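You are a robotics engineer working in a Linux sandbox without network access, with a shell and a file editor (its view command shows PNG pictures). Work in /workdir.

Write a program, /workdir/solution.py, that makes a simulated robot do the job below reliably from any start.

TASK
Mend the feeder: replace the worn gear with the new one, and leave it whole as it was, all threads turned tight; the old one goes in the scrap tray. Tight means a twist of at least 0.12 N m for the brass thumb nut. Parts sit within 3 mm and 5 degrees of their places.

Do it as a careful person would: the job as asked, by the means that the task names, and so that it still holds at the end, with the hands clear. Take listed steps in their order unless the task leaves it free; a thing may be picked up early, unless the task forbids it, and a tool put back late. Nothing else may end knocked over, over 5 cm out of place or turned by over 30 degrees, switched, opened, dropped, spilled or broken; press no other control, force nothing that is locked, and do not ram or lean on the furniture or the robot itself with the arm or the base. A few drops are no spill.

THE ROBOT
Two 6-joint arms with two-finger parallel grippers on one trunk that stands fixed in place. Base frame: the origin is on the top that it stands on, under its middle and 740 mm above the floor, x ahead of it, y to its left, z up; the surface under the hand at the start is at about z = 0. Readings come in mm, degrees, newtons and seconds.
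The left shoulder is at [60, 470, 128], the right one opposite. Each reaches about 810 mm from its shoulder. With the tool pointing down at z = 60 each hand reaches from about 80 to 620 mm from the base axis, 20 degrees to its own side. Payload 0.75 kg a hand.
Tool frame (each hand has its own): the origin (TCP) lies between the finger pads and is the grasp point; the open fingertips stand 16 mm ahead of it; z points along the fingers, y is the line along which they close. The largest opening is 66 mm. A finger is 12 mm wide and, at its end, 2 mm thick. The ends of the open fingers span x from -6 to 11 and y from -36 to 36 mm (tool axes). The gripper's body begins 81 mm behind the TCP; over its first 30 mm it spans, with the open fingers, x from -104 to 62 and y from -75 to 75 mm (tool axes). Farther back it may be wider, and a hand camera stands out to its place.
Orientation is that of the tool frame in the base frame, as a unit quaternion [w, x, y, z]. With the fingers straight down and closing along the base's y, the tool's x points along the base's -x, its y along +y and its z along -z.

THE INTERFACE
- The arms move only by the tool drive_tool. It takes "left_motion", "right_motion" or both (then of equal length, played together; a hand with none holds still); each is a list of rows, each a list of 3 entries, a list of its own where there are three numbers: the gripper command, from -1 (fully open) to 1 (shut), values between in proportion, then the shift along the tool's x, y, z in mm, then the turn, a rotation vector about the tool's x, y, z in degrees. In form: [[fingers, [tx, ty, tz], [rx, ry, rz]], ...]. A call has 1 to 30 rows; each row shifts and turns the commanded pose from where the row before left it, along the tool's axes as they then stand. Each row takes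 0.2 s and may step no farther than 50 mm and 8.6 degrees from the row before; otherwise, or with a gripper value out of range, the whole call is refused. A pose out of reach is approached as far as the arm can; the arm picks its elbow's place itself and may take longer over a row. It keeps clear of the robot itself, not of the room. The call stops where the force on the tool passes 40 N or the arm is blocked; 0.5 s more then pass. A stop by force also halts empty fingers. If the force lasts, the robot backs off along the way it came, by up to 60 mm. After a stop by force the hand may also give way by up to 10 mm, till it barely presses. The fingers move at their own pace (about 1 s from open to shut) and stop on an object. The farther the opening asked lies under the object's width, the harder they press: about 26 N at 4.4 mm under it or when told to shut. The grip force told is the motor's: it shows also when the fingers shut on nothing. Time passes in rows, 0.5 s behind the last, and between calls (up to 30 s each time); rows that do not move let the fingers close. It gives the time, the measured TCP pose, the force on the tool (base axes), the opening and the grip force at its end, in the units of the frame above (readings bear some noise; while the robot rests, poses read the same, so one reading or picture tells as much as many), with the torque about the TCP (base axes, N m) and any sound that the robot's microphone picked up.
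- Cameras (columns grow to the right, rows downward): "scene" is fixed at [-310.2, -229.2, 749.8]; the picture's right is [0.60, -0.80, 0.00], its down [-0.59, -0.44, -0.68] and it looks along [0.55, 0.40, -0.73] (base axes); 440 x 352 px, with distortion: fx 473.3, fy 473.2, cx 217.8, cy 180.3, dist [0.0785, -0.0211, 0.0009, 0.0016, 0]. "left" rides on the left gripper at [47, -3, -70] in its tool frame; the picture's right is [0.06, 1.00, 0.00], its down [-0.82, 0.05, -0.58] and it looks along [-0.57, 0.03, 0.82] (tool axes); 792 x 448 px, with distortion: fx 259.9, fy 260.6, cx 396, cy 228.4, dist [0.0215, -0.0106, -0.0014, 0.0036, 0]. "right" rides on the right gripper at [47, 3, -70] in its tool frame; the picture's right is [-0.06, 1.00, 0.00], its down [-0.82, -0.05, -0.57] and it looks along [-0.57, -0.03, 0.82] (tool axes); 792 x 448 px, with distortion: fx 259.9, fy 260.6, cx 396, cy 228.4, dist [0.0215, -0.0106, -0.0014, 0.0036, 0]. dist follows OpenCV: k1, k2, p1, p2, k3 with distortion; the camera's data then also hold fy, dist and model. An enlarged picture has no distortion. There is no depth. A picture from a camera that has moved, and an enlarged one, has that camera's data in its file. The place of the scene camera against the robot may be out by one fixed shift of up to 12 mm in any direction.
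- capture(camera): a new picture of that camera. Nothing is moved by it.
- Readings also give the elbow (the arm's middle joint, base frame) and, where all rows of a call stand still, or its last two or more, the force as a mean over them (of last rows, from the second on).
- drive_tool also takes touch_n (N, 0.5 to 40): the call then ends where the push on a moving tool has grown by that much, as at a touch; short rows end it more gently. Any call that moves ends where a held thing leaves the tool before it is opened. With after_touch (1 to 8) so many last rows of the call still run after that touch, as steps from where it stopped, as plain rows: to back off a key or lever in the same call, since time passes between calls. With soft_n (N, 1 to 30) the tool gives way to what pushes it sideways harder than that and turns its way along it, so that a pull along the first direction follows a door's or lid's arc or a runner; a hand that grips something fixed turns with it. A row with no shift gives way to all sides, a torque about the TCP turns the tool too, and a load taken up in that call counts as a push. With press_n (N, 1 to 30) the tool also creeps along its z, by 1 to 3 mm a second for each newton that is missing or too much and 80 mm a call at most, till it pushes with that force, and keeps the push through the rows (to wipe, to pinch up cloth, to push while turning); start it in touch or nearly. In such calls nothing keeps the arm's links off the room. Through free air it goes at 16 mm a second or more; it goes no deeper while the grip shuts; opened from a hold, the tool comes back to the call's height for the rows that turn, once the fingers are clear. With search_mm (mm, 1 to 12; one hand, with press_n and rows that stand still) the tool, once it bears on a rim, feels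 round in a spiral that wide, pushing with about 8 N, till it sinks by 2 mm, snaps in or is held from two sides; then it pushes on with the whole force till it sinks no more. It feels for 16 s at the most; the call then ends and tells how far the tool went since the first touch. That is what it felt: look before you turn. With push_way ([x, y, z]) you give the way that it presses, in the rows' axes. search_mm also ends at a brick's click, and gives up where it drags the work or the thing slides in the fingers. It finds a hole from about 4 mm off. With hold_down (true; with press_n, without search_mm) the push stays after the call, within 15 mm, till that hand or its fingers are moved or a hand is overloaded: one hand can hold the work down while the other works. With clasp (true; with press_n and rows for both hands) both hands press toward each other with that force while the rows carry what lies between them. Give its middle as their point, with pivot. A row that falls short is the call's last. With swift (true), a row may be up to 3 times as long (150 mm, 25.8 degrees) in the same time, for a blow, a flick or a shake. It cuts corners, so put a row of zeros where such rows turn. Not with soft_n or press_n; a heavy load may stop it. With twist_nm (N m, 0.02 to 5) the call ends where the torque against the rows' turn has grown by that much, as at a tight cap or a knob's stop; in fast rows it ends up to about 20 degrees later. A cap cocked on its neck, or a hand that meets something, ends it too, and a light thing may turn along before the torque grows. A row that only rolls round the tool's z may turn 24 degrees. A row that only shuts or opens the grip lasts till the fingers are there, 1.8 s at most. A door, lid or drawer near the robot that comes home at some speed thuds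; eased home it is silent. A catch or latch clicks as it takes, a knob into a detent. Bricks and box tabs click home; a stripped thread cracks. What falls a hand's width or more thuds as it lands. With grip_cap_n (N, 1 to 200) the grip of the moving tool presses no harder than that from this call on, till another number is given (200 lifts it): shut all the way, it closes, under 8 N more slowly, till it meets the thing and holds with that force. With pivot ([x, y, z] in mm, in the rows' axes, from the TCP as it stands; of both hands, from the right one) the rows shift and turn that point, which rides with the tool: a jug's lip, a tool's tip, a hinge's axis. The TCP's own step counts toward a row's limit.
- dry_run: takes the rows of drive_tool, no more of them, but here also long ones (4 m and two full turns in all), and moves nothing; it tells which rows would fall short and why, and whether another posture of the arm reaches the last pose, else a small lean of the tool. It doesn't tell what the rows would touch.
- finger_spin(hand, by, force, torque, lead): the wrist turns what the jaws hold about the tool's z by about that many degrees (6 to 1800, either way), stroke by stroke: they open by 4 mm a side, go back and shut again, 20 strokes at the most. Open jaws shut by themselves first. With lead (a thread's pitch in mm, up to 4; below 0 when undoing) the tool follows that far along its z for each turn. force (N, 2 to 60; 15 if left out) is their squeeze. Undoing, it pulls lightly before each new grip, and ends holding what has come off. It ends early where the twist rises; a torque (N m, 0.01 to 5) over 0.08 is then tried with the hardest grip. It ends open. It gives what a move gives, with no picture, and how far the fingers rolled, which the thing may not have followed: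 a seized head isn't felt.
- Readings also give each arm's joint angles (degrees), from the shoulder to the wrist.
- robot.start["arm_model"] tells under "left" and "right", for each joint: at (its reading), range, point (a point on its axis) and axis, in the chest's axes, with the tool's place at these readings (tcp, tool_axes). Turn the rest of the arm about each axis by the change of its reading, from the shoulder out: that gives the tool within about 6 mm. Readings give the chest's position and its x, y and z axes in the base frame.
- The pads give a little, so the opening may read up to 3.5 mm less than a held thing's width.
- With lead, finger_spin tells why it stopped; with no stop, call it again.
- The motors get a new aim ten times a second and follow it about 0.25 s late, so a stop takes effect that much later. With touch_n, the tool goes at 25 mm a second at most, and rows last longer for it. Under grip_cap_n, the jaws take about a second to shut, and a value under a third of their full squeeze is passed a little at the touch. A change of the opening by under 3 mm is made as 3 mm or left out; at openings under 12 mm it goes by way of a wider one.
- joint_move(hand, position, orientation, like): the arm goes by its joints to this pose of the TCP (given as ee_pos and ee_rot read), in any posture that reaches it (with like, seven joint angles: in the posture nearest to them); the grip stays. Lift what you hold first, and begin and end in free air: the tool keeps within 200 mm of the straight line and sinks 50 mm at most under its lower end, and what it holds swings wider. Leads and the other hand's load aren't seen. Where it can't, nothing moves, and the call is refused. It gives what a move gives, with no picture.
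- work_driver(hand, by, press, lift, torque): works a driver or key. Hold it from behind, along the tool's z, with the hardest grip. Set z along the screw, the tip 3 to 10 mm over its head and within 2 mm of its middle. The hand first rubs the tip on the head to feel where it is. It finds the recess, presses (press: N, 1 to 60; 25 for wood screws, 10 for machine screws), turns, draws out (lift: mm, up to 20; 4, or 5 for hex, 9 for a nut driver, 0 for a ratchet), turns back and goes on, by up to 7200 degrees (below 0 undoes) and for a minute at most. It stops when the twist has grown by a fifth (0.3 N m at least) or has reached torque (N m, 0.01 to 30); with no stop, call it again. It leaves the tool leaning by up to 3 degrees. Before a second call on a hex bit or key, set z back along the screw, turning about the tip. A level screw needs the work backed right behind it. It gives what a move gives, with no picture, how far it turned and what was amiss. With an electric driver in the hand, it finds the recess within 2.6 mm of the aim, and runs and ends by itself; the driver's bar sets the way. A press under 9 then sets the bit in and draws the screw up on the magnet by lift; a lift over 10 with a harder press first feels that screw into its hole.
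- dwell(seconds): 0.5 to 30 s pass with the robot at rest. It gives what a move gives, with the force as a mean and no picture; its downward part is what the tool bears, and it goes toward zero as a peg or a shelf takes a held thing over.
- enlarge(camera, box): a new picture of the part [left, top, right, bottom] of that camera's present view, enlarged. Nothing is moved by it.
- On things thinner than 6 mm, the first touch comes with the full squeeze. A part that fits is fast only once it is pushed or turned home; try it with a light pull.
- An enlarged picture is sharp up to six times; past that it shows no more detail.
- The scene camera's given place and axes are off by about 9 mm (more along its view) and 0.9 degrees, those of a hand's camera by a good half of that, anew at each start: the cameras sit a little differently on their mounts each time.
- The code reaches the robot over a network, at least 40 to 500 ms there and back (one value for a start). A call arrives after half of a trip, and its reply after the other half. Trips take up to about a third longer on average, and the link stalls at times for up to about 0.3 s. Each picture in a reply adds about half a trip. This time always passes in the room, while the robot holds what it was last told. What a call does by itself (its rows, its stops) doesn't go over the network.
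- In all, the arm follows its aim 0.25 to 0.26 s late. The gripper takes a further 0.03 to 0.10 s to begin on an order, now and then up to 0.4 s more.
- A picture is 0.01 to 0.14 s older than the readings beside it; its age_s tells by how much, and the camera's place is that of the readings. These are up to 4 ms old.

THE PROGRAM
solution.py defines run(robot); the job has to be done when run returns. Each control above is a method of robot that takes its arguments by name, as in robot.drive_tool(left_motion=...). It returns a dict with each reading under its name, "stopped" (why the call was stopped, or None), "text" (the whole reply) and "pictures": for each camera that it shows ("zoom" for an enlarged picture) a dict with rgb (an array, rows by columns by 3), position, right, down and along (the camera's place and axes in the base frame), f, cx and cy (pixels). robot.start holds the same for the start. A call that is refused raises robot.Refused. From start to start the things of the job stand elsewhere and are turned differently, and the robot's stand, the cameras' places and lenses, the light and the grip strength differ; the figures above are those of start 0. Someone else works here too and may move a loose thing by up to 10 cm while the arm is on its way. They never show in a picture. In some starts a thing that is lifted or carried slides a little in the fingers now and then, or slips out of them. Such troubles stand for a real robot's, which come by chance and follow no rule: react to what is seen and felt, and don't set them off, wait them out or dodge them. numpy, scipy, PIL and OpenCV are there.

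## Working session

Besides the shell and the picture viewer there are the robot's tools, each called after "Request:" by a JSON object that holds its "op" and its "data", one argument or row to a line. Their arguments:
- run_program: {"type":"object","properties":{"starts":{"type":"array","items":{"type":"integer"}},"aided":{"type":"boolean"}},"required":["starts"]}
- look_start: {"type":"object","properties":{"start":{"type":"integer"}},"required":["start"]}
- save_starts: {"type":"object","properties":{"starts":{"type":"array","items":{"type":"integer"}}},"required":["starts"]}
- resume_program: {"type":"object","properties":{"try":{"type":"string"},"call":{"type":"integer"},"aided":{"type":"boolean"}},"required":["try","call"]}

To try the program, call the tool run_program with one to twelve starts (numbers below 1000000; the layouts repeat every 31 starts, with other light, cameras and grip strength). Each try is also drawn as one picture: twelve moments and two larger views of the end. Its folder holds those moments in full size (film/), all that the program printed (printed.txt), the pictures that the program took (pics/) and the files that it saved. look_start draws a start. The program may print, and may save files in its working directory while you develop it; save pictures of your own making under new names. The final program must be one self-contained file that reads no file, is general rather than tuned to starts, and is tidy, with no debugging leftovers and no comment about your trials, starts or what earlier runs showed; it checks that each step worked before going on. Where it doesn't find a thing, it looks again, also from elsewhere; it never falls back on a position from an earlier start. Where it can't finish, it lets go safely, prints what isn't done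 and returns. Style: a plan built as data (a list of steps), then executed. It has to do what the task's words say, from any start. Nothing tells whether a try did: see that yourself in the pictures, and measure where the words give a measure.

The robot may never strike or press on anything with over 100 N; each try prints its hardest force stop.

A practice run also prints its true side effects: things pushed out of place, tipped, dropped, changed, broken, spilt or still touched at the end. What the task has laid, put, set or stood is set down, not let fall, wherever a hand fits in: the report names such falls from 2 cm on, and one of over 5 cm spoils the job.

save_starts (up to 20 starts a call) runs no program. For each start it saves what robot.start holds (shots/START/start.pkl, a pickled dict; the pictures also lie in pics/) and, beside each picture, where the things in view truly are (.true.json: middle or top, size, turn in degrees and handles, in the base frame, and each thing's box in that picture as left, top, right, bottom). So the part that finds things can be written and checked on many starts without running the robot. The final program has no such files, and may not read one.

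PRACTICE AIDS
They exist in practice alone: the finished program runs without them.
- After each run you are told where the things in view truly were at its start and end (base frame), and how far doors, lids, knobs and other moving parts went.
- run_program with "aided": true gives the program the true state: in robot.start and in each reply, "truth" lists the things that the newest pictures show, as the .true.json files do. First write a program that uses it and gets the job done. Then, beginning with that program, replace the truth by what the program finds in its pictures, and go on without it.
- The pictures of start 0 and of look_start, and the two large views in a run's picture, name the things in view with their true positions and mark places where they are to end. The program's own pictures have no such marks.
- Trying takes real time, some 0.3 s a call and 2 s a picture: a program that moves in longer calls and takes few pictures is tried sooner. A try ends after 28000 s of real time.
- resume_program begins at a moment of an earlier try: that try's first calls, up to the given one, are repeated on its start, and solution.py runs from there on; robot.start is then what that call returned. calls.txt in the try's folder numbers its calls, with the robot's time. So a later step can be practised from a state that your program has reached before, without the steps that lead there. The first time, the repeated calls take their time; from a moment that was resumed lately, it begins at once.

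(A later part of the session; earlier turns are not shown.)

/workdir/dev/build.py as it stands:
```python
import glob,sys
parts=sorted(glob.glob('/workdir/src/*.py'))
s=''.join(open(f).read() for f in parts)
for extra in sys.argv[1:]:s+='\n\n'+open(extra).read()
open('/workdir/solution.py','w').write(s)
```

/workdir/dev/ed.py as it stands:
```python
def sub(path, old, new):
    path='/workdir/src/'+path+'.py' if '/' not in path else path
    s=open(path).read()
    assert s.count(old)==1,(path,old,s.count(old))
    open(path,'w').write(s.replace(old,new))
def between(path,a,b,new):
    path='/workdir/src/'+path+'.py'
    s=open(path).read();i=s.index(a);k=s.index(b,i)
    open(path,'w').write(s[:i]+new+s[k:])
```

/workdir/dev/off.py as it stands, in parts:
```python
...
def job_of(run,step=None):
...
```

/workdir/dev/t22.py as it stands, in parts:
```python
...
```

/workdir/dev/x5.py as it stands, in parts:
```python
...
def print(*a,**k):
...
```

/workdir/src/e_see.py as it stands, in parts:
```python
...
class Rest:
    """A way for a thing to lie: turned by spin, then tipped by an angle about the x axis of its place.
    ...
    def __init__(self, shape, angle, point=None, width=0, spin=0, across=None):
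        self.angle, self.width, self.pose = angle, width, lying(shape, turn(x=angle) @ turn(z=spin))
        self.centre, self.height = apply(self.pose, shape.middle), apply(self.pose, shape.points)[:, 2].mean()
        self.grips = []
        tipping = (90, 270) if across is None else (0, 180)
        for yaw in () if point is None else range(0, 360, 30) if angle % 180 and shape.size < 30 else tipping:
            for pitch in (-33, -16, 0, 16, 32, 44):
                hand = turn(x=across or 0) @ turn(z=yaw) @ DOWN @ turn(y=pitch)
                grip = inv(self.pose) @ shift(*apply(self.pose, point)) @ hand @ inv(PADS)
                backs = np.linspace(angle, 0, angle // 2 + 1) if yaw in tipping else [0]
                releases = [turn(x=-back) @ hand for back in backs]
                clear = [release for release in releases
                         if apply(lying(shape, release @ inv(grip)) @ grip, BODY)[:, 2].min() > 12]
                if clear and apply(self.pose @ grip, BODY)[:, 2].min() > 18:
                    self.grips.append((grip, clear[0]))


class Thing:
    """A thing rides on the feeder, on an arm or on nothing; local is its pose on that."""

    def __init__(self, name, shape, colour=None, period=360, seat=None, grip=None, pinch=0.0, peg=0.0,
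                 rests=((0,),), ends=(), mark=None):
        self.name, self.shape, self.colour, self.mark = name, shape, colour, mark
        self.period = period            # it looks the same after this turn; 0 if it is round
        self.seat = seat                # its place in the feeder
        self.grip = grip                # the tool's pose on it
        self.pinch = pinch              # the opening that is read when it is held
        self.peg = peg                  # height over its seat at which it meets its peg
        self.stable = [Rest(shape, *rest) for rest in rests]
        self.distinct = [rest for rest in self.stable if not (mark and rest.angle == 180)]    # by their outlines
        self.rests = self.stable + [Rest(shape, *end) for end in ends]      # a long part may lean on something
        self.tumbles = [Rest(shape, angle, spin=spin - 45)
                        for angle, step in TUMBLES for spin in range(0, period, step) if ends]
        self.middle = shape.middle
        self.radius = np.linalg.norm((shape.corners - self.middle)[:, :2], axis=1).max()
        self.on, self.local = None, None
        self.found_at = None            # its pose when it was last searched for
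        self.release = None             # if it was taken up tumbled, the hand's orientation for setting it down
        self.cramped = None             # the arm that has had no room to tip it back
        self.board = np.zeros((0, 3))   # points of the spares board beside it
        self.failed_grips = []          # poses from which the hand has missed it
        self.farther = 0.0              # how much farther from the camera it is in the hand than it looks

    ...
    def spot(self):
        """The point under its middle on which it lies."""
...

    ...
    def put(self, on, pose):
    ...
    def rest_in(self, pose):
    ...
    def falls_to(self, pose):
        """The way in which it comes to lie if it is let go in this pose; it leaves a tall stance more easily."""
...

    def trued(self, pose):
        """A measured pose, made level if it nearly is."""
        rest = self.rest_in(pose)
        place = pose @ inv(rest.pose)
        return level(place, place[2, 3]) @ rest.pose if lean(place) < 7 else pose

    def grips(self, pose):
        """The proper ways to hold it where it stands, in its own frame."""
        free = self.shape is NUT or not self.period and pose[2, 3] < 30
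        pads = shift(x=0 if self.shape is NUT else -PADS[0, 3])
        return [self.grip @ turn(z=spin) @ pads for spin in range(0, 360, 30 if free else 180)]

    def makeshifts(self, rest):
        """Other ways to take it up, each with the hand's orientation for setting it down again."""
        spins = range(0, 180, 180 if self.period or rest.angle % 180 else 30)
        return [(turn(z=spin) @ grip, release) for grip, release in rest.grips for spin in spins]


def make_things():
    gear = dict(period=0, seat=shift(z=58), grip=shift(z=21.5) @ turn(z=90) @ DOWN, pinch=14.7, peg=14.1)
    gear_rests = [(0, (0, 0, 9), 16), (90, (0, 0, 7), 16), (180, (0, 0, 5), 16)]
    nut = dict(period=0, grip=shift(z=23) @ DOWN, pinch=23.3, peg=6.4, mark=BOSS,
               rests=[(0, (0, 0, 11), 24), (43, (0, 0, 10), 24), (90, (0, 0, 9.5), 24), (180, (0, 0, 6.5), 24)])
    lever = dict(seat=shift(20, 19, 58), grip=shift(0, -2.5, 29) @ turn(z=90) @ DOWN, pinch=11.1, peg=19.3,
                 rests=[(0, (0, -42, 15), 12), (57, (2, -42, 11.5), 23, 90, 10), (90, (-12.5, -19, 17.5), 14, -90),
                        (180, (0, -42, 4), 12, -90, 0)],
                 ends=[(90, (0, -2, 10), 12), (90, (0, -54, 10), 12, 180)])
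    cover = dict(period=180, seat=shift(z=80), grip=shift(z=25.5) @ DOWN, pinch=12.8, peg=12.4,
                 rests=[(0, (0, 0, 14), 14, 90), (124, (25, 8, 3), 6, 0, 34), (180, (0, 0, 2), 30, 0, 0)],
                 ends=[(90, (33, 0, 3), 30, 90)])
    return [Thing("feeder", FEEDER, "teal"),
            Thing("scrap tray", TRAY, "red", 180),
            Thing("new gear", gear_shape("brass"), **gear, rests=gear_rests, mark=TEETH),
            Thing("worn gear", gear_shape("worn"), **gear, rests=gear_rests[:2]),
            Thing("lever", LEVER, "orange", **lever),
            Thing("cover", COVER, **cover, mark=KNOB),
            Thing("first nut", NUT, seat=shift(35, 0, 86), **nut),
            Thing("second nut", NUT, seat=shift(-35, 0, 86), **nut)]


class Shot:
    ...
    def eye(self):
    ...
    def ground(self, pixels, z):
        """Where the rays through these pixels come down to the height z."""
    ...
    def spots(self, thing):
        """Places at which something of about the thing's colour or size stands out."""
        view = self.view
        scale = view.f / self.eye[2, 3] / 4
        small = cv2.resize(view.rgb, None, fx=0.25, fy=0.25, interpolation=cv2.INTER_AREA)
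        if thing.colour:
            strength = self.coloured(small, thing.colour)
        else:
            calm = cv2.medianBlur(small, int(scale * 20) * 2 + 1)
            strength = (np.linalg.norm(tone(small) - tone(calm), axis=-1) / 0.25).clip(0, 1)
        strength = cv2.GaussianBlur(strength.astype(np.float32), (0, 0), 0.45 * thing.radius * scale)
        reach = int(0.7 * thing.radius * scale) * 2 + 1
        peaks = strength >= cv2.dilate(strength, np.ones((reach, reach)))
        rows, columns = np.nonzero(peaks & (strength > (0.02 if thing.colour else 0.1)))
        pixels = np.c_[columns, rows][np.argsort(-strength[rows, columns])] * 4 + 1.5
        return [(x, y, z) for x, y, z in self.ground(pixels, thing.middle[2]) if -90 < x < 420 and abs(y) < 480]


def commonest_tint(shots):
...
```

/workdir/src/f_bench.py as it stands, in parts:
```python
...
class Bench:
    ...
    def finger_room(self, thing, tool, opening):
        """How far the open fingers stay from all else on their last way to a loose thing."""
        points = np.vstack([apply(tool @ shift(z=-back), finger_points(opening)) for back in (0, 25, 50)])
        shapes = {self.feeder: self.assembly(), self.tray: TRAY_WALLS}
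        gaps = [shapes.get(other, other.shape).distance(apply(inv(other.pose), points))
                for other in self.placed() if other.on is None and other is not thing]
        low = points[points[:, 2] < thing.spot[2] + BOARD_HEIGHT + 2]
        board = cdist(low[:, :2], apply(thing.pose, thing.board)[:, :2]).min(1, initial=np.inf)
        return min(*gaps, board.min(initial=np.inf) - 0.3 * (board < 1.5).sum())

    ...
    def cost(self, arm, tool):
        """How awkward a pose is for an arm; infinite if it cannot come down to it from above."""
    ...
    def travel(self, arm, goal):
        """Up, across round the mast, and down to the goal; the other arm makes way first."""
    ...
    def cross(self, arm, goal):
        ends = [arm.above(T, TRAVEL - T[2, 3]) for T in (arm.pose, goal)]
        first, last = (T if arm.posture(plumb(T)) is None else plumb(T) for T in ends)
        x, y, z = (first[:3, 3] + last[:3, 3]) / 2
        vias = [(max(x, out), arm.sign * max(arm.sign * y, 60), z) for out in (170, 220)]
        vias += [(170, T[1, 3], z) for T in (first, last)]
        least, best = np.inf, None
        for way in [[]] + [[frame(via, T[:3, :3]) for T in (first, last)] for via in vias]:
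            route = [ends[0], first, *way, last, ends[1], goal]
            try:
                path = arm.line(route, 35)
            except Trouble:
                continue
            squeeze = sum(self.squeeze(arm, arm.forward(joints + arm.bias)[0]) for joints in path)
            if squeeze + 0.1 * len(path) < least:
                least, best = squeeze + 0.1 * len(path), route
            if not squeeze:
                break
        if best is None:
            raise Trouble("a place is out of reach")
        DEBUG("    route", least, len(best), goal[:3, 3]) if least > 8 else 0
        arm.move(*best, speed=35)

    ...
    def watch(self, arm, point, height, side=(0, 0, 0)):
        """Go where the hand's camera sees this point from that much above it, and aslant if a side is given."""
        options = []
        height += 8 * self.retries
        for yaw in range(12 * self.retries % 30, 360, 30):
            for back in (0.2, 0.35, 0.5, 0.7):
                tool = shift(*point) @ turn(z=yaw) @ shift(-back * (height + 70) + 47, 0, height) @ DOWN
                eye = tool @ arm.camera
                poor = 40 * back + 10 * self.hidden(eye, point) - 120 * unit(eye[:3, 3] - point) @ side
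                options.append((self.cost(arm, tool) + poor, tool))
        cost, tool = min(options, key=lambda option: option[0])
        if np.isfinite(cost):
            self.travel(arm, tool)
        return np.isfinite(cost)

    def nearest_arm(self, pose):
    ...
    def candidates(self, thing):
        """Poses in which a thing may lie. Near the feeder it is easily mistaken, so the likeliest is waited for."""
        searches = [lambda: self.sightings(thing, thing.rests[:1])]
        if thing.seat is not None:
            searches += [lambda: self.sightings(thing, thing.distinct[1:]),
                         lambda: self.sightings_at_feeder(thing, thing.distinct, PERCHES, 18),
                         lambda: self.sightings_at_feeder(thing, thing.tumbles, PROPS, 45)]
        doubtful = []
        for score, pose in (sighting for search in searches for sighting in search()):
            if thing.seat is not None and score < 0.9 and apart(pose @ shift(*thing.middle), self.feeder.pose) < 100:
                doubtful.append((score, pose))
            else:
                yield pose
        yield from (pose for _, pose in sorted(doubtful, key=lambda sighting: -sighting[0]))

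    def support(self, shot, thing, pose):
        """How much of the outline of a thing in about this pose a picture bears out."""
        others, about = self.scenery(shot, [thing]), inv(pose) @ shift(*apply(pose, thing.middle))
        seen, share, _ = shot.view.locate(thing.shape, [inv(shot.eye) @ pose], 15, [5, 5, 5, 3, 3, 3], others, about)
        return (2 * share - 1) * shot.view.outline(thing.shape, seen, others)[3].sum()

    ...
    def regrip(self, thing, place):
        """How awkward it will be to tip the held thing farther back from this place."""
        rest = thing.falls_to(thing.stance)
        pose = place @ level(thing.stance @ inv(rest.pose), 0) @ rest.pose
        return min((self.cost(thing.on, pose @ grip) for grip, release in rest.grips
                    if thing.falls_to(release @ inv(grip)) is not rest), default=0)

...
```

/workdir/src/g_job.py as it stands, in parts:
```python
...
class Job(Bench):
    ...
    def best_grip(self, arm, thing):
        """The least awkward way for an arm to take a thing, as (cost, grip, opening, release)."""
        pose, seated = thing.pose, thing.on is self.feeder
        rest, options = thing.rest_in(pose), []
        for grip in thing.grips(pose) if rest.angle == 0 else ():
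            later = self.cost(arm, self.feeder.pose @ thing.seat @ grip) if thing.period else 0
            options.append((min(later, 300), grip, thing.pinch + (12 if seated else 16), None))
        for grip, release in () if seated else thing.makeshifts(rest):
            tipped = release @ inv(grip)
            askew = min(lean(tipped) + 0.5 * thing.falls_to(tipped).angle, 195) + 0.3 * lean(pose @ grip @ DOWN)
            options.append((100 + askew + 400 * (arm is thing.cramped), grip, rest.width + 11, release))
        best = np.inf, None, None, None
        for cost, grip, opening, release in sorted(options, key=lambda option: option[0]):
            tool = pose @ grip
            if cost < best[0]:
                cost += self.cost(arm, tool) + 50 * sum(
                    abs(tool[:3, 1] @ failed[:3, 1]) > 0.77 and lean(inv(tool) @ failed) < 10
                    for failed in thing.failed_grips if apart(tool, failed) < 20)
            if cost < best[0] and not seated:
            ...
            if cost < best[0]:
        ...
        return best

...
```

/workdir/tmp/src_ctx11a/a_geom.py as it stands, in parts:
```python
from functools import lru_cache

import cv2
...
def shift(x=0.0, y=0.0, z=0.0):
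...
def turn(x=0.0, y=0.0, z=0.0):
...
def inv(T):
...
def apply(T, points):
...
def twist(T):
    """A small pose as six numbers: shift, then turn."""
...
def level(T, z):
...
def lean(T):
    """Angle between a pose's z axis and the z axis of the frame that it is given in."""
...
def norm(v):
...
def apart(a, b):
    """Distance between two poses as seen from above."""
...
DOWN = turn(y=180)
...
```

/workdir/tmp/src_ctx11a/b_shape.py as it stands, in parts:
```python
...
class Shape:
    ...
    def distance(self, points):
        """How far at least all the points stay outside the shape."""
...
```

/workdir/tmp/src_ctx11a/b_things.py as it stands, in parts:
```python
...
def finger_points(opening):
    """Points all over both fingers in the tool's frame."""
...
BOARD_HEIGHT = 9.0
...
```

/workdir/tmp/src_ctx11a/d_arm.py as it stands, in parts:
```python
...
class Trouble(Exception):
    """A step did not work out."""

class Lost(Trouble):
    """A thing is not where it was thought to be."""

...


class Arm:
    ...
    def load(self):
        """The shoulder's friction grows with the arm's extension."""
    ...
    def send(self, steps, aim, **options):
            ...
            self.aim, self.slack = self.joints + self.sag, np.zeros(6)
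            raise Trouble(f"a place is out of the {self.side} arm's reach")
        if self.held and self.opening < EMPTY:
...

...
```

View /workdir/runs/051_start72/film.png

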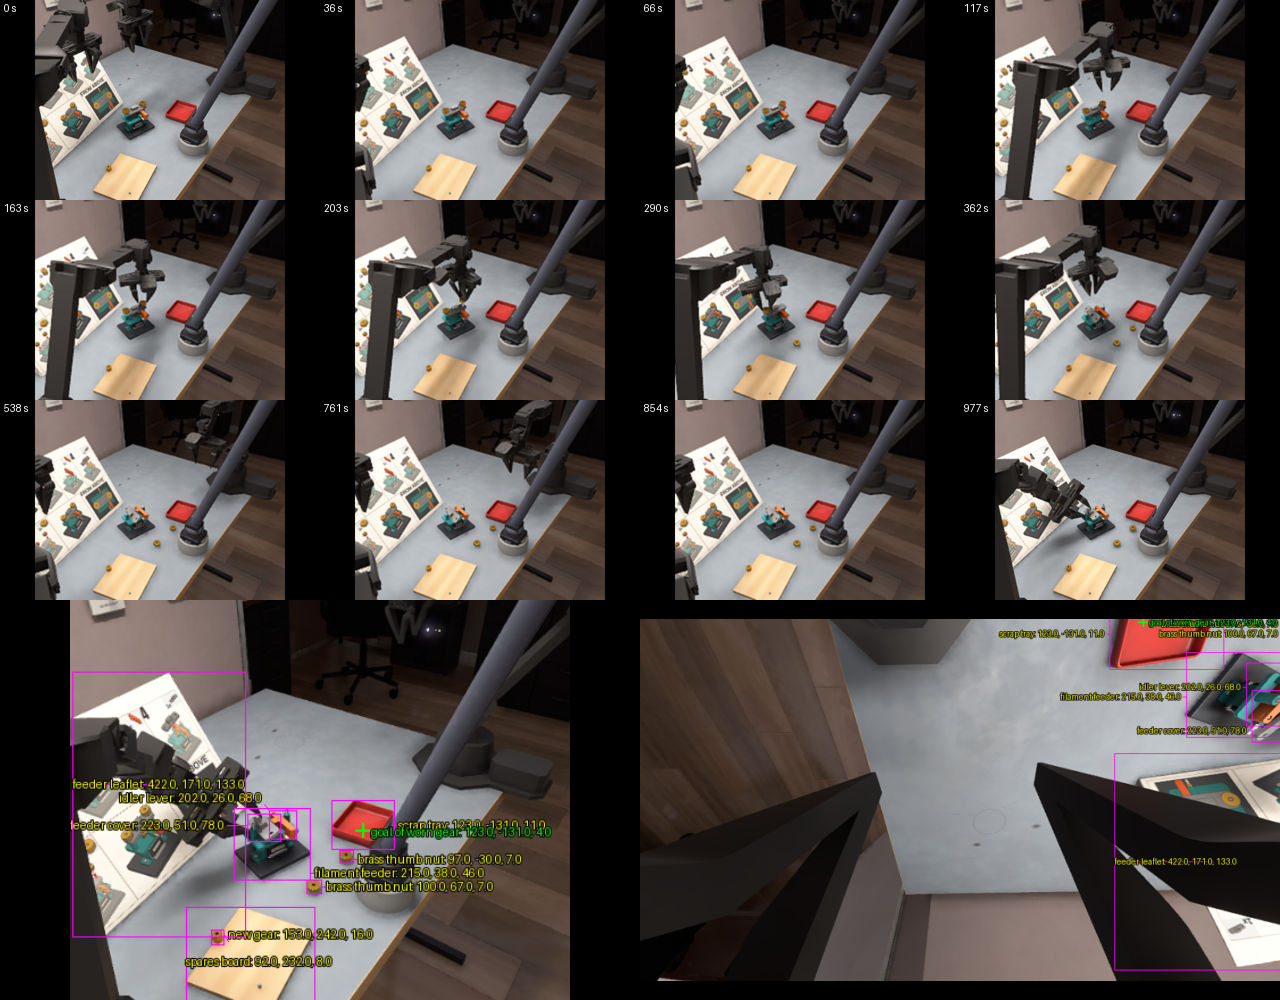

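```bash
cd /workdir; PYTHONPATH=dev python3 - <<'E'
from ed import *
sub('a_geom','from functools import lru_cache\n','from contextlib import suppress\nfrom functools import lru_cache\n')
sub('d_arm','''class Lost(Trouble):''','''class Unreachable(Trouble):
    """There is no way for an arm to a place."""


class Lost(Trouble):''')
sub('d_arm','''            raise Trouble(f"a place is out of the {self.side} arm's reach")''','''            raise Unreachable(f"a place is out of the {self.side} arm's reach")''')
sub('d_arm','''        raise Trouble("a place is out of reach")''','''        raise Unreachable(f"a place is out of the {self.side} arm's reach")''')
sub('f_bench','''            except Trouble:
                continue
            squeeze''','''            except Unreachable:
                continue
            squeeze''')
sub('f_bench','''            raise Trouble("a place is out of reach")''','''            raise Unreachable(f"the {arm.side} arm has no way to a place")''')
sub('f_bench','''        cost, tool = min(options, key=lambda option: option[0])
        if np.isfinite(cost):
            self.travel(arm, tool)
        return np.isfinite(cost)
''','''        for cost, tool in sorted(options, key=lambda option: option[0])[:6]:
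            if np.isfinite(cost):
                with suppress(Unreachable):
                    self.travel(arm, tool)
                    return True
        return False
''')
sub('e_see','''        return [(x, y, z) for x, y, z in self.ground(pixels, thing.middle[2]) if -90 < x < 420 and abs(y) < 480]
''','''        return [(x, y, z) for x, y, z in self.ground(pixels, thing.middle[2])
                if -90 < x < 420 and abs(y) < 480 and norm([x, y] - self.arm.shoulder[:2]) > 150]
''')
between('f_bench','        doubtful = []','    def support(','''        doubtful = []
        for score, pose in (sighting for search in searches for sighting in search()):
            at_feeder = thing.seat is not None and apart(pose @ shift(*thing.middle), self.feeder.pose) < 100
            if score < (0.9 if at_feeder else 0.7 if thing.tumbles else 0):
                doubtful.append((score, pose))
            else:
                yield pose
        yield from (pose for _, pose in sorted(doubtful, key=lambda sighting: -sighting[0]))

''')
sub('f_bench','''        """Poses in which a thing may lie. Near the feeder it is easily mistaken, so the likeliest is waited for."""''',
'''        """Poses in which a thing may lie; the doubtful ones wait until all ways of lying have been tried."""''')
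# more grips for propped parts
sub('e_see','''                 rests=((0,),), ends=(), mark=None):''','''                 rests=((0,),), leanings=(), mark=None):''')
sub('e_see','''        self.rests = self.stable + [Rest(shape, *end) for end in ends]      # a long part may lean on something
''','''        self.rests = self.stable + [Rest(shape, *rest) for rest in leanings]    # a long part may lean on something
''')
sub('e_see','for spin in range(0, period, step) if ends]','for spin in range(0, period, step) if leanings]')
sub('e_see','''                 ends=[(90, (0, -2, 10), 12), (90, (0, -54, 10), 12, 180)])''',
'''                 leanings=[(90, (0, -2, 10), 12), (90, (0, -54, 10), 12, 180),
                           (90, (0, -42, 10), 20, 90, 0), (90, (0, -42, 10), 20, -90, 0)])''')
sub('e_see','''                 ends=[(90, (33, 0, 3), 30, 90)])''','''                 leanings=[(40, (0, 0, 14.5), 26), (90, (33, 0, 3), 30, 90)])''')
between('e_see','    def makeshifts(self, rest):','def make_things','''    def makeshifts(self, pose):
        """Other ways to take it up, as (grip, width, release); a long part that leans has those of all near rests."""
        nearest = self.rest_in(pose)
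        leans = self.tumbles and (nearest not in self.stable or lean(pose @ inv(nearest.pose)) > 7)
        rests = [rest for rest in self.rests if rest is nearest or leans and lean(pose @ inv(rest.pose)) < 60]
        spins = range(0, 180, 180 if self.period or nearest.angle % 180 else 30)
        return [(turn(z=spin) @ grip, rest.width, release)
                for rest in rests for grip, release in rest.grips for spin in spins]


''')
sub('g_job','''        rest, options = thing.rest_in(pose), []
        for grip in thing.grips(pose) if rest.angle == 0 else ():''','''        options = []
        for grip in thing.grips(pose) if lean(pose) < (45 if thing.tumbles else 22) else ():''')
sub('g_job','for grip, release in () if seated else thing.makeshifts(rest):','for grip, width, release in () if seated else thing.makeshifts(pose):')
sub('g_job','grip, rest.width + 11, release))','grip, width + 11, release))')
sub('f_bench','''        return min(*gaps, board.min(initial=np.inf) - 0.3 * (board < 1.5).sum())''',
'''        table = points[:, 2].min() - min(thing.spot[2], BOARD_HEIGHT) + 7
        return min(*gaps, table, board.min(initial=np.inf) - 0.3 * (board < 1.5).sum())''')
E
grep -n "rest_in\|makeshifts" src/*.py dev/x*.py | cut -c1-170
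```

```text
src/e_see.py:80:    def rest_in(self, pose):
src/e_see.py:89:        rest = self.rest_in(pose)
src/e_see.py:99:    def makeshifts(self, pose):
src/e_see.py:101:        nearest = self.rest_in(pose)
src/f_bench.py:352:        yaw = heading(thing.pose @ inv(thing.rest_in(thing.pose).pose))
src/g_job.py:60:        for grip, width, release in () if seated else thing.makeshifts(pose):
src/g_job.py:89:        DEBUG("  grip cost", _, "slant", lean(goal() @ DOWN), "rest", thing.rest_in(thing.pose).angle, "to", release is not None and lean(release @ inv(gr
```

```bash
cd /workdir; PYTHONPATH=dev python3 - <<'E'
from ed import *
sub('g_job','''        options = []
        for grip in thing.grips(pose) if lean(pose) < (45 if thing.tumbles else 22) else ():''','''        options = []
        for grip in thing.grips(pose) if thing.rest_in(pose).angle == 0 else ():''')
between('e_see','    def trued(self, pose):','    def grips(self, pose):','''    def trued(self, pose):
        """A measured pose, made level if it nearly is."""
        for rest in self.stable:
            place = pose @ inv(rest.pose)
            if lean(place) < 7:
                return level(place, place[2, 3]) @ rest.pose
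        return pose

''')
E
cd dev; cat > t23.py <<'E'
from off import *
import time
job=job_of('051_start72',6)
L=pickle.load(open('/workdir/runs/051_start72/log.pkl','rb'))
e=L[81];eye=e['pose']@e['cam']
th=job.things['cover'];job.feeder.local=eye@e['things']['feeder'];th.put(None,eye@e['T'])
print(lean(th.pose),th.rest_in(th.pose).angle,twist(inv(job.feeder.pose)@th.pose))
for flip in(0,180):
  th.local=th.local@turn(z=flip)
  for arm in job.arms:
    t=time.time();c,g,o,r=job.best_grip(arm,th)
    print(flip,arm.side,c,o,lean(th.pose@g@DOWN),r is not None and lean(r@inv(g)),job.finger_room(th,th.pose@g,o),time.time()-t)
  for g,w,r in th.makeshifts(th.pose):print('   ',w,round(lean(th.pose@g@DOWN)),round(lean(r@inv(g))),round(job.finger_room(th,th.pose@g,w+11),1),round(job.cost(job.arms[0],th.pose@g),1),'self',round(th.shape.distance(apply(g,finger_points(w+11))),1))
for name in ('lever',):
  th=job.things[name]
  for r in th.rests:print(name,r.angle,r.width,[(round(lean(r.pose@g@DOWN)),round(lean(rel@inv(g))),th.falls_to(rel@inv(g)).angle,round(float(th.shape.distance(apply(g,finger_points(r.width+11)))),1)) for g,rel in r.grips[:6]])
E
python3 t23.py
```

```text
44.550653115598955 40 [-11.01   2.03  68.19  34.84 -35.23 -87.63]
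0 left 103.81650124079168 37 4.6081344129874 0.0 10.311899531640496 0.08519411087036133
0 right 107.63272705923335 37 11.479127614940454 3.9999999999997677 9.478339704100122 0.03682565689086914
    14 53 0 -4.1 inf self 2.1
    14 46 0 -4.3 inf self 3.1
    14 45 0 -5.9 inf self 4.5
    14 47 0 -4.2 inf self 3.4
    14 53 0 -4.5 inf self 2.6
    14 54 0 -3.9 inf self 2.1
    14 47 0 -4.9 1.3 self 3.1
    14 45 0 -5.2 1.7 self 4.5
    14 46 0 -4.3 49.9 self 3.4
    14 52 0 -4.1 133.4 self 2.6
    26 38 0 9.1 4.6 self 4.5
    26 21 0 8.7 3.2 self 3.4
    26 5 0 10.3 2.4 self 2.9
    26 11 14 9.5 2.0 self 2.7
    26 27 28 10.3 1.9 self 2.5
    26 28 20 10.4 7.1 self 2.3
    26 11 4 9.5 7.0 self 2.1
    26 5 0 10.0 6.5 self 2.3
    26 21 0 9.0 5.7 self 3.1
    26 37 0 8.9 4.5 self 4.3
180 left 301.3706462543327 28.8 44.550653115598955 False -4.901218394850922 0.0814523696899414Traceback (most recent call last):
  File "/workdir/dev/t23.py", line 12, in <module>
    print(flip,arm.side,c,o,lean(th.pose@g@DOWN),r is not None and lean(r@inv(g)),job.finger_room(th,th.pose@g,o),time.time()-t)
                                 ~~~~~~~^~
ValueError: matmul: Input operand 1 does not have enough dimensions (has 0, gufunc core with signature (n?,k),(k,m?)->(n?,m?) requires 1)
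```

```bash
cd /workdir; PYTHONPATH=dev python3 - <<'E'
from ed import *
sub('a_geom','from functools import lru_cache\n','from copy import copy\nfrom functools import lru_cache\n')
sub('e_see','''                    self.grips.append((grip, clear[0]))
''','''                    self.grips.append((grip, clear[0]))

    def twin(self, spin):
        """The same for a thing that is turned about its own axis by an angle that does not show."""
        twin = copy(self)
        twin.pose = self.pose @ turn(z=spin)
        twin.grips = [(turn(z=-spin) @ grip, release) for grip, release in self.grips]
        return twin
''')
between('e_see','        self.stable = [Rest','        self.tumbles =','''        rests, leanings = ([Rest(shape, *way) for way in ways] for ways in (rests, leanings))
        self.distinct = [rest for rest in rests if not (mark and rest.angle == 180)]        # by their outlines
        self.stable, self.rests = ([rest.twin(spin) for rest in ways for spin in range(0, 360, period or 30)]
                                   for ways in (rests, rests + leanings))   # a long part may lean on something
''')
between('e_see','    def makeshifts(self, pose):','def make_things','''    def makeshifts(self, pose):
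        """Other ways to take it up, as (grip, width, release); a long part that leans has those of all near rests."""
        tilts = {rest: lean(pose @ inv(rest.pose)) for rest in self.rests}
        limit = 60 if self.tumbles and min(map(tilts.get, self.stable)) > 7 else min(tilts.values()) + 1
        return [(grip, rest.width, release) for rest in tilts if tilts[rest] < limit for grip, release in rest.grips]


''')
sub('f_bench','''                    if thing.falls_to(release @ inv(grip)) is not rest), default=0)''','''                    if thing.falls_to(release @ inv(grip)).angle < rest.angle), default=0)''')
sub('f_bench','thing.rests[:1])]','thing.distinct[:1])]')
E
grep -n "\.rests\|\.stable\|\.distinct" src/*.py | cut -c1-170
cd dev; sed -i 's/    print(flip,arm.side,c,o/    if g is not None:print(flip,arm.side,c,o/; /for g,w,r in th.makeshifts/d' t23.py; time python3 t23.py; sed -i 's/for r in th.rests:/for r in th.distinct:/' t22.py;  python3 t22.py | tail -30
```

```text
src/e_see.py:52:        self.distinct = [rest for rest in rests if not (mark and rest.angle == 180)]        # by their outlines
src/e_see.py:53:        self.stable, self.rests = ([rest.twin(spin) for rest in ways for spin in range(0, 360, period or 30)]
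src/e_see.py:89:        return min(self.rests, key=lambda rest: lean(pose @ inv(rest.pose)))
src/e_see.py:93:        return min(self.stable, key=lambda rest: lean(pose @ inv(rest.pose)) * rest.height ** 2)
src/e_see.py:97:        for rest in self.stable:
src/e_see.py:111:        tilts = {rest: lean(pose @ inv(rest.pose)) for rest in self.rests}
src/e_see.py:112:        limit = 60 if self.tumbles and min(map(tilts.get, self.stable)) > 7 else min(tilts.values()) + 1
src/f_bench.py:316:        searches = [lambda: self.sightings(thing, thing.distinct[:1])]
src/f_bench.py:318:            searches += [lambda: self.sightings(thing, thing.distinct[1:]),
src/f_bench.py:319:                         lambda: self.sightings_at_feeder(thing, thing.distinct, PERCHES, 18),
src/f_bench.py:354:                   for rest in thing.distinct for reach in (slack, slack / 3)]
src/g_job.py:162:                hands = [rest.pose @ inv(thing.local) for rest in thing.stable]
src/g_job.py:268:                    self.rests_on_peg(arm)
src/g_job.py:388:                self.rests_on_peg(arm)
44.550653115598955 40 [-11.01   2.03  68.19  34.84 -35.23 -87.63]
new gear 0 []
new gear 90 [(33, 18, 0), (16, 34, 0), (0, 50, 0), (16, 66, 90), (32, 84, 90), (33, 74, 90), (16, 58, 90), (0, 42, 0), (16, 26, 0), (32, 10, 0)]
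worn gear 0 []
worn gear 90 [(33, 18, 0), (16, 34, 0), (0, 50, 0), (16, 66, 90), (32, 84, 90), (33, 74, 90), (16, 58, 90), (0, 42, 0), (16, 26, 0), (32, 10, 0)]
lever 0 []
lever 57 [(34, 8, 0), (19, 2, 0), (10, 0, 0), (19, 2, 0), (33, 10, 0), (34, 8, 0), (19, 2, 0), (10, 0, 0), (19, 2, 0), (33, 10, 0)]
lever 90 [(33, 14, 0), (16, 28, 0), (0, 44, 90), (16, 60, 90), (32, 78, 90), (33, 66, 90), (16, 48, 90), (0, 32, 90), (16, 18, 0), (32, 4, 0)]
lever 180 [(33, 140, 90), (16, 132, 90), (0, 128, 90), (16, 132, 90), (32, 140, 90), (33, 140, 90), (16, 132, 90), (0, 128, 90), (16, 132, 90), (32, 140, 90)]
cover 0 []
cover 124 [(46, 48, 0), (37, 42, 0), (34, 38, 0), (37, 42, 0), (45, 48, 0), (46, 48, 0), (37, 42, 0), (34, 38, 0), (37, 42, 0), (45, 48, 0)]
first nut 0 []
first nut 43 [(33, 0, 0), (16, 0, 0), (0, 4, 0), (16, 18, 0), (32, 35, 43), (33, 27, 0), (16, 10, 0), (0, 0, 0), (16, 0, 0), (32, 0, 0)]
first nut 90 [(33, 18, 0), (16, 34, 43), (0, 50, 43), (16, 66, 43), (32, 82, 90), (33, 72, 90), (16, 56, 43), (0, 40, 43), (16, 24, 0), (32, 10, 0)]
second nut 0 []
second nut 43 [(33, 0, 0), (16, 0, 0), (0, 4, 0), (16, 18, 0), (32, 35, 43), (33, 27, 0), (16, 10, 0), (0, 0, 0), (16, 0, 0), (32, 0, 0)]
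second nut 90 [(33, 18, 0), (16, 34, 43), (0, 50, 43), (16, 66, 43), (32, 82, 90), (33, 72, 90), (16, 56, 43), (0, 40, 43), (16, 24, 0), (32, 10, 0)]
  place lever 7.716422555405588 (array([108.,  96.]), np.float64(-30.00000000000003))
lever 57 0 regrip 0 0.3 s
  place lever 11.779263706407932 (array([144., 216.]), np.float64(180.0))
lever 90 44 regrip 1.5767641831058528 1.1 s
  place lever 11.982491317720788 (array([132., 156.]), np.float64(-30.00000000000003))
lever 180 128 regrip 1.6071383057340214 0.7 s
  place cover 13.633422765546268 (array([144., 192.]), np.float64(180.0))
cover 124 38 regrip 0 0.5 s
  place first nut 7.946403739385936 (array([120.,  84.]), np.float64(-30.00000000000003))
first nut 43 4 regrip 0 0.5 s
  place first nut 9.772677511259863 (array([120.,  84.]), np.float64(-30.00000000000003))
first nut 90 50 regrip 1.9272934701559479 2.9 s
  place new gear 8.561472445330388 (array([120., 108.]), np.float64(-30.00000000000003))
new gear 90 50 regrip 0 0.5 sTraceback (most recent call last):
  File "/workdir/dev/t23.py", line 11, in <module>
    t=time.time();c,g,o,r=job.best_grip(arm,th)
                          ~~~~~~~~~~~~~^^^^^^^^
  File "/workdir/src/g_job.py", line 60, in best_grip
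    for grip, width, release in () if seated else thing.makeshifts(pose):
                                                  ~~~~~~~~~~~~~~~~^^^^^^
  File "/workdir/src/e_see.py", line 112, in makeshifts
    limit = 60 if self.tumbles and min(map(tilts.get, self.stable)) > 7 else min(tilts.values()) + 1
                                   ~~~^^^^^^^^^^^^^^^^^^^^^^^^^^^^^
TypeError: '<' not supported between instances of 'NoneType' and 'NoneType'

real	0m1.393s
user	0m1.482s
sys	0m0.076s
```

```bash
cd /workdir; PYTHONPATH=dev python3 - <<'E'
from ed import *
between('e_see','        rests, leanings = (','        self.middle = shape.middle','''        rests, leanings = ([Rest(shape, *way) for way in ways] for ways in (rests, leanings))
        spins = range(0, 360, period or 30)
        self.distinct = [rest for rest in rests if not (mark and rest.angle == 180)]        # by their outlines
        self.stable = [rest.twin(spin) for rest in rests for spin in spins]
        self.rests = self.stable + [rest.twin(spin) for rest in leanings for spin in spins]
        self.tumbles = [Rest(shape, angle, spin=spin - 45)                  # a long part may lean on something
                        for angle, step in TUMBLES for spin in range(0, period, step) if leanings]
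''')
E
cd dev;  time python3 t23.py; cd ..; python3 dev/build.py dev/xh.py dev/x11.py
```

```text
44.550653115598955 40 [-11.01   2.03  68.19  34.84 -35.23 -87.63]
0 left 103.81650124079168 37 4.6081344129874 0.0 10.311899531640496 0.12372374534606934
0 right 107.63272705923335 37 11.479127614940454 3.9999999999997677 9.478339704100122 0.05533003807067871
180 left 103.81650124079168 37 4.6081344129874 0.0 10.311899531640496 0.03140687942504883
180 right 107.63272705923335 37 11.479127614940454 3.9999999999997677 9.478339704100122 0.05466747283935547
lever 0 12 [(33, 0, 0, 5.5), (16, 0, 0, 5.5), (0, 0, 0, 5.5), (16, 0, 0, 3.3), (32, 0, 0, 1.4), (33, 0, 0, 2.7)]
lever 57 23 [(34, 8, 0, 3.9), (19, 2, 0, 4.2), (10, 0, 0, 5.0), (19, 2, 0, 4.2), (33, 10, 0, 3.9), (34, 8, 0, 3.9)]
lever 90 14 [(33, 14, 0, 0.6), (16, 28, 0, 1.7), (0, 44, 90, 3.0), (16, 60, 90, 1.9), (32, 78, 90, 1.1), (33, 66, 90, 0.6)]
lever 180 12 [(33, 140, 90, 5.5), (16, 132, 90, 5.5), (0, 128, 90, 5.5), (16, 132, 90, 5.5), (32, 140, 90, 5.5), (33, 140, 90, 5.5)]
lever 90 12 [(33, 12, 0, 4.1), (16, 24, 0, 5.1), (0, 36, 0, 5.5), (16, 50, 90, 5.5), (32, 62, 90, 5.5), (44, 74, 90, 5.5)]
lever 90 12 [(33, 12, 0, 5.5), (16, 24, 0, 5.5), (0, 36, 0, 5.5), (16, 50, 90, 5.5), (32, 62, 90, 5.5), (44, 74, 90, 5.5)]
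lever 90 20 [(33, 52, 57, 5.5), (16, 44, 57, 5.5), (0, 40, 57, 5.5), (16, 44, 57, 5.5), (32, 52, 57, 5.5), (33, 52, 57, 5.5)]
lever 90 20 [(33, 52, 90, 5.5), (16, 44, 90, 5.5), (0, 40, 90, 5.5), (16, 44, 90, 5.5), (32, 54, 90, 5.5), (33, 52, 90, 5.5)]
real	0m2.031s
user	0m2.135s
sys	0m0.096s
```

Request:
{"op": "resume_program", "data": {
  "try": "044_start72",
  "call": 210,
  "aided": true
}}

```text
start 72: the program ran to its end; ended at 1553 s after 484 calls; force stops 0; side effects: none; picture: runs/052_start72/film.png
truly, at the start (base frame, mm): filament feeder middle [217.0, 39.0, 46.0], turned -107.0 degrees; new gear middle [153.0, 242.0, 16.0], turned 98.0 degrees; idler lever middle [204.0, 27.0, 68.0], turned -107.0 degrees; feeder cover middle [217.0, 39.0, 89.0], turned -107.0 degrees; brass thumb nut middle [227.0, 72.0, 93.0], turned -107.0 degrees; brass thumb nut middle [206.0, 5.0, 93.0], turned -107.0 degrees; worn gear middle [217.0, 39.0, 65.0], turned -107.0 degrees; scrap tray top [123.0, -131.0, 4.0], turned -83.0 degrees; feeder leaflet middle [422.0, 171.0, 133.0], turned -82.0 degrees; scrap tray middle [123.0, -131.0, 11.0], turned -83.0 degrees; spares board middle [92.0, 232.0, 8.0], turned -78.0 degrees
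truly, at the end (base frame, mm): filament feeder middle [215.0, 38.0, 46.0], turned -107.0 degrees; new gear middle [153.0, 242.0, 16.0], turned 98.0 degrees; idler lever middle [202.0, 26.0, 68.0], turned -107.0 degrees; feeder cover middle [233.0, 175.0, 9.0], turned 123.0 degrees; brass thumb nut middle [97.0, -30.0, 7.0], turned -47.0 degrees; brass thumb nut middle [100.0, 67.0, 7.0], turned -80.0 degrees; worn gear middle [215.0, 38.0, 65.0], turned -108.0 degrees; scrap tray top [123.0, -131.0, 4.0], turned -83.0 degrees; spares board middle [92.0, 232.0, 8.0], turned -78.0 degrees; feeder leaflet middle [422.0, 171.0, 133.0], turned -82.0 degrees; scrap tray middle [123.0, -131.0, 11.0], turned -83.0 degrees
resume /workdir/runs/044_start72/state.pkl 6 0.0
Trouble: the cover was dropped.
Trouble: the cover is not to be seen.
round 0 ok cpu 98 s 230
Trouble: the cover was dropped.
Trouble: the cover is not to be seen.
round 1 ok cpu 258 s 390
Trouble: the cover was dropped.
round 2 ok cpu 99 s 206
Trouble: the cover was dropped.
round 3 ok cpu 121 s 270
```

```bash
cd /workdir; grep -nE "DROP|found|grip cost|Trouble|place cover|down cover|opening|truth|identify|cross|sighting" runs/052_start72/debug.txt | cut -c1-200 | head -150
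```

```text
2:337   grip cost 4.19 slant 0.00 rest 0 to False room 3.40
6:353   opening 12.80
8:360 !! DROP cover -5.07 1.41 105.43
9:363    truth [([225.0, 53.0, 75.0], 156.0, 45)]
18:392   sighting cover 0.65 [203.9   -5.49   0.27] 160.56 0.79
19:392   sighting cover 0.60 [367.32   0.78   6.42] -83.00 123.47
20:392   sighting cover 0.60 [  96.19 -140.49   17.88] -85.83 123.82
21:392   sighting cover 0.58 [167.15  45.05  12.09] -109.96 124.04
22:392   sighting cover 0.57 [132.07 -80.74  15.9 ] -176.16 124.01
23:392   sighting cover 0.55 [ 128.85 -181.91   11.68] -175.88 123.02
26:410   sighting cover 0.81 [245.18  58.89  72.69] -26.28 134.09
29:418   sighting cover 0.90 [243.63  54.9   67.92] 153.68 45.44
30:418   sighting cover 0.83 [239.87   8.6   48.78] 117.68 106.41
31:418   sighting cover 0.75 [246.22  83.49  20.26] 160.04 134.07
32:418   sighting cover 0.66 [221.05  34.4   49.67] 113.59 74.41
33:418   sighting cover 0.63 [213.33  71.24  28.85] -108.22 156.24
34:450   identify cover [  0.89   0.89   0.89   0.88   0.83   0.81 200.53 200.29 200.29 198.25 163.87 156.76] [244.97  59.24  72.56] 134.45 #15
36:474   cross [377 164  46 371 157  46 338 201 134 253 200 134 253 200 134 248 198 134] 6 ['#17', '#18']
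39:477    found [245.74  60.83  74.38] lean 45.70 from feeder [-16.78   4.83  74.38]
40:477   grip cost 110.07 slant 21.70 rest 40 to 0.00 room 7.07
44:492   opening 24.80
45:497   place cover 12.44 (array([240., 180.]), np.float64(89.99999999999999))
51:509   down cover [239.01 182.13  -0.  ] 0.73
52:519   identify cover [  0.98   0.98   0.98   0.98   0.92   0.87 261.04 261.04 260.94 259.22 225.63 199.08] [240.   183.71  -1.23] 1.85 #23
54:536   cross [676 261 179 654 259   2 652 261   2 652 261   2 641 226 179 285 199 165] 6 ['#25', '#26']
61:560   sighting cover 0.95 [246.51 178.54  -2.99] 88.10 0.98
62:560   sighting cover 0.69 [205.26  -5.12   0.26] 160.49 0.58
63:560   sighting cover 0.64 [ 124.26 -175.55   -6.75] -176.20 0.61
64:572   identify cover [  0.99   0.99   0.99   0.99   0.98   0.98 267.04 266.61 261.53 261.53 259.71 258.53] [239.76 183.66  -2.4 ] 3.74 #33
66:587   cross [706 262   5 706 262   5 695 267   4 676 267 175 648 260   6 647 258 175 571 259   7] 7 ['#35', '#36']
69:593    found [240.85 183.95   4.73] lean 1.12 from feeder [-131.25  -40.76    4.73]
71:595   grip cost 9.34 slant 0.00 rest 0 to False room 17.20
75:614   opening 12.80
77:619 !! DROP cover -29.43 15.76 142.56
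78:622    truth [([303.0, 73.0, 9.0], 70.0, 0)]
85:644   sighting cover 0.65 [205.89  -6.02   0.81] 160.36 0.43
86:644   sighting cover 0.64 [ 124.19 -174.98   -7.64] -176.01 0.30
87:644   sighting cover 0.61 [  97.47 -141.71   18.4 ] -88.81 123.64
88:644   sighting cover 0.57 [133.37 -79.81  17.45] -176.14 124.02
89:644   sighting cover 0.57 [ 128.55 -181.58   11.43] -175.81 122.28
92:664   sighting cover 0.66 [256.32  51.88  51.53] -110.36 4.35
93:664   sighting cover 0.66 [222.01  54.66  58.2 ] -108.84 1.50
96:674   sighting cover 0.92 [275.6   43.57  30.07] -113.65 104.26
97:674   sighting cover 0.81 [239.99   8.76  49.  ] 117.20 105.94
98:674   sighting cover 0.75 [245.72  83.34  20.19] 159.96 133.90
99:674   sighting cover 0.74 [320.86  81.28  26.13] -113.40 157.48
100:674   sighting cover 0.64 [212.83  71.18  28.79] -108.54 156.20
101:674   sighting cover 0.64 [208.02  31.98  83.24] 165.73 101.14
102:674   sighting cover 0.60 [292.74  89.6   39.27] 81.46 79.58
103:709   identify cover [ 0.63  0.58  0.55  0.65  0.56  0.53 56.85 33.72 24.09 23.63 23.57 17.91] [282.2   49.7   35.66] 46.27 #51
105:737   cross [96 57 46] 1 ['#53', '#54']
107:745   identify cover [ 0.55  0.59  0.56  0.42  0.4   0.39 53.62 53.62 51.41 25.51 21.8  20.42] [263.2   43.67  24.89] 19.86 #56
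109:774   cross [ -5  51   0 -27  54  20] 2 ['#58', '#59']
110:778   identify cover [ 0.8   0.63  0.47  0.56  0.56  0.58 46.79 39.24 24.43 23.83 23.83 20.94] [288.81  70.35  22.87] 107.56 #60
112:799   cross [ 122   39   54 -179   47  108] 2 ['#62', '#63']
114:804    found [244.2   87.64  14.46] lean 53.76 from feeder [-41.98  -5.51  14.46]
115:804   grip cost 384.92 slant 6.25 rest 40 to 4.00 room -1.52
123:838   sighting cover 0.66 [205.74  -5.61   0.28] 160.47 0.60
124:838   sighting cover 0.65 [ 124.57 -175.46   -7.29] -176.19 0.79
125:838   sighting cover 0.59 [378.67  -0.66  -2.41] 95.08 0.24
126:838   sighting cover 0.59 [174.67 -67.89  17.88] 7.02 123.83
127:838   sighting cover 0.59 [  97.28 -140.59   18.15] -88.80 123.85
128:838   sighting cover 0.56 [119.84 -79.21  20.27] -175.94 125.54
131:860   sighting cover 0.69 [252.5   51.22  59.71] -109.28 2.16
134:868   sighting cover 0.92 [275.17  42.97  30.02] -113.77 104.23
135:868   sighting cover 0.91 [202.48  28.93  43.21] 121.92 106.20
136:868   sighting cover 0.79 [200.68  69.03  43.88] 69.99 104.60
137:868   sighting cover 0.76 [324.19  78.4   35.5 ] -118.76 101.71
138:868   sighting cover 0.73 [245.28  82.84  20.74] 159.62 132.68
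139:868   sighting cover 0.67 [297.81  88.24  25.59] 71.63 77.91
140:868   sighting cover 0.61 [227.38  38.31  46.65] -32.40 74.71
141:868   sighting cover 0.56 [225.25   6.96  51.57] 113.66 105.85
142:903   identify cover [ 0.59  0.41  0.51  0.37  0.58  0.34 28.92 19.96 11.4   7.86  7.66  7.01] [247.71  58.37  43.74] 132.26 #76
144:930   cross [-67  29 132] 1 ['#78', '#79']
145:934   identify cover [ 0.82  0.6   0.69  0.64  0.55  0.58 71.7  55.49 54.83 50.   43.36 41.71] [194.52  57.05  20.73] 80.27 #80
147:956   cross [ 20  43  25  14  55  68   6  72  80 -14  50 128 -18  55  26] 5 ['#82', '#83']
148:959   identify cover [ 0.77  0.61  0.62  0.6   0.59  0.59 61.39 50.46 49.75 48.15 46.01 43.91] [190.36  57.58  31.5 ] 76.05 #84
150:981   cross [  44   48  156  -10   50  125  -15   43   16  -19   50  132  -65   44   24  -82   61   76 -124   39   77 -129   46  163] 8 ['#86', '#87']
151:985   identify cover [  0.96   0.96   0.93   0.78   0.75   0.71 251.45 251.45 221.79 150.05 129.94 107.22] [322.29  82.55  -0.83] 1.84 #88
153:1008   cross [605 251   2 605 251   2 399 222 166] 3 ['#90', '#91']
156:1012    found [317.16  79.99   6.76] lean 0.61 from feeder [-59.24  65.87   6.76]
158:1015   grip cost 211.79 slant 0.00 rest 0 to False room 2.81
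162:1036   opening 12.80
165:1045 !! DROP cover 23.56 6.46 140.78
166:1047    truth [([231.0, 49.0, 75.0], -36.0, 42)]
173:1070   sighting cover 0.66 [ 124.09 -174.82   -6.53] -175.97 0.36
174:1070   sighting cover 0.61 [204.7   -6.38   0.41] 160.52 0.73
175:1070   sighting cover 0.58 [377.86  18.34  -3.53] 95.31 0.10
176:1070   sighting cover 0.61 [129.35 -82.06  14.09] -175.94 124.10
177:1070   sighting cover 0.61 [  97.2  -141.27   19.39] -88.76 123.87
178:1070   sighting cover 0.60 [167.9   43.79  12.16] -109.86 124.04
183:1097   sighting cover 0.88 [247.64  51.37  66.52] 141.65 42.69
184:1097   sighting cover 0.77 [213.34  38.15 102.85] 116.52 103.31
185:1097   sighting cover 0.70 [244.33  82.45  25.17] 159.97 159.23
186:1097   sighting cover 0.69 [202.54  73.94  47.41] 73.04 102.58
187:1097   sighting cover 0.60 [276.45  61.56  49.35] 113.67 104.56
188:1097   sighting cover 0.58 [344.2   21.45  39.77] -111.71 103.80
189:1097   sighting cover 0.56 [229.23  17.    47.06] 134.24 109.71
190:1129   identify cover [  0.91   0.91   0.91   0.91   0.91   0.9  204.86 204.86 203.48 202.83 200.18 199.77] [249.61  56.28  72.07] 136.78 #106
192:1156   cross [443 200  43 437 195  42 395 205 137 395 205 137 391 203 137 391 203 137 383 200 137] 7 ['#108', '#109']
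195:1161    found [250.19  57.52  73.3 ] lean 42.53 from feeder [-15.66  10.37  73.3 ]
196:1161   grip cost 231.88 slant 42.53 rest 40 to 0.00 room 3.25
201:1180   opening 12.80
202:1185   place cover 10.37 (array([252., 180.]), np.float64(29.999999999999996))
208:1195   down cover [252.95 179.08  -0.59] 0.63
209:1202   identify cover [  1.     0.99   0.99   0.98   0.97   0.96 266.23 264.41 264.41 257.94 241.29 240.27] [253.93 179.63  -3.19] 2.43 #114
211:1218   cross [545 266   2 545 264   2 545 264   2 391 258   7 387 240 171 373 239 171 369 241   9] 7 ['#116', '#117']
214:1224   grip cost 2.26 slant 0.00 rest 0 to False room 16.82
218:1239   opening 12.80
220:1242   place cover 10.38 (array([252., 180.]), np.float64(-59.999999999999986))
227:1250   down cover [251.1  183.24  -0.66] 0.61
230:1254   grip cost 2.26 slant 0.00 rest 0 to False room 17.07
234:1270   opening 12.80
236:1275 !! DROP cover -27.79 1.86 131.59
237:1278    truth [([218.0, 53.0, 76.0], -13.0, 54)]
244:1300   sighting cover 0.66 [204.55  -5.14   0.01] 160.53 0.48
245:1300   sighting cover 0.56 [-62.82 154.92   1.  ] 87.23 0.24
246:1300   sighting cover 0.56 [371.49   4.45 -13.9 ] 95.14 2.20
247:1300   sighting cover 0.78 [132.55 -80.57  14.98] -176.21 125.68
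248:1300   sighting cover 0.58 [  97.88 -140.67   18.21] -88.87 123.82
249:1300   sighting cover 0.55 [ 128.97 -181.51   11.8 ] -175.90 123.01
250:1315   identify cover [ 0.65  0.67  0.56  0.46  0.58  0.51 40.7  38.11 27.55 19.96 17.4   3.09] [117.08 -75.78  23.19] 75.60 #134
252:1335   cross [ -38   28    2 -100   41   76 -215   38   76] 3 ['#136', '#137']
255:1344   sighting cover 0.76 [238.96  63.53  73.53] 164.17 124.89
258:1351   sighting cover 0.93 [240.69  67.97  70.12] -15.76 55.20
259:1351   sighting cover 0.79 [238.96   8.75  49.23] 115.21 106.70
260:1351   sighting cover 0.66 [345.59  25.04  39.2 ] -110.90 105.86
261:1351   sighting cover 0.61 [245.25  96.34  41.84] -21.71 102.69
262:1351   sighting cover 0.57 [206.93  31.77  83.28] 155.72 103.99
263:1384   identify cover [  0.91   0.91   0.73   0.73   0.67   0.68 195.17 193.24 108.97 108.97  40.05  38.27] [240.09  68.18  69.48] 55.07 #142
265:1409   cross [245 195  55 243 193  55] 2 ['#144', '#145']
266:1412   identify cover [ 0.87  0.35  0.35  0.39  0.34  0.31 51.16 18.7  17.03 15.55 14.83 13.56] [241.66   3.37  49.48] 103.49 #146
268:1431   cross [-68  51 103] 1 ['#148', '#149']
269:1435   identify cover [  0.91   0.91   0.75   0.75   0.63   0.69 193.1  192.29 111.81 111.81  58.53  40.87] [239.2   67.92  69.26] 54.92 #150
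271:1459   cross [303 192  55 302 193  55] 2 ['#152', '#153']
273:1462    found [238.46  61.79  74.16] lean 54.96 from feeder [-15.34  -2.15  74.16]
274:1462   grip cost 106.16 slant 14.96 rest 40 to 0.00 room 8.75
278:1474   opening 24.80
279:1479   place cover 14.31 (array([240., 180.]), np.float64(59.99999999999999))
286:1490   down cover [236.42 185.87  -1.31] 1.59
287:1497   identify cover [  0.97   0.88   0.88   0.86   0.86   0.85 257.45 202.74 202.74 192.64 189.68 187.96] [236.   187.26  -1.47] 2.03 #158
289:1511   cross [586 257   2 320 203  15 320 203  15 305 190 164 303 188 164 143 193  29] 6 ['#160', '#161']
292:1518   grip cost 5.41 slant 0.00 rest 0 to False room 16.69
296:1532   opening 12.80
298:1534   place cover 10.38 (array([252., 180.]), np.float64(-59.999999999999986))
304:1544   down cover [250.23 182.57  -0.78] 0.41
```

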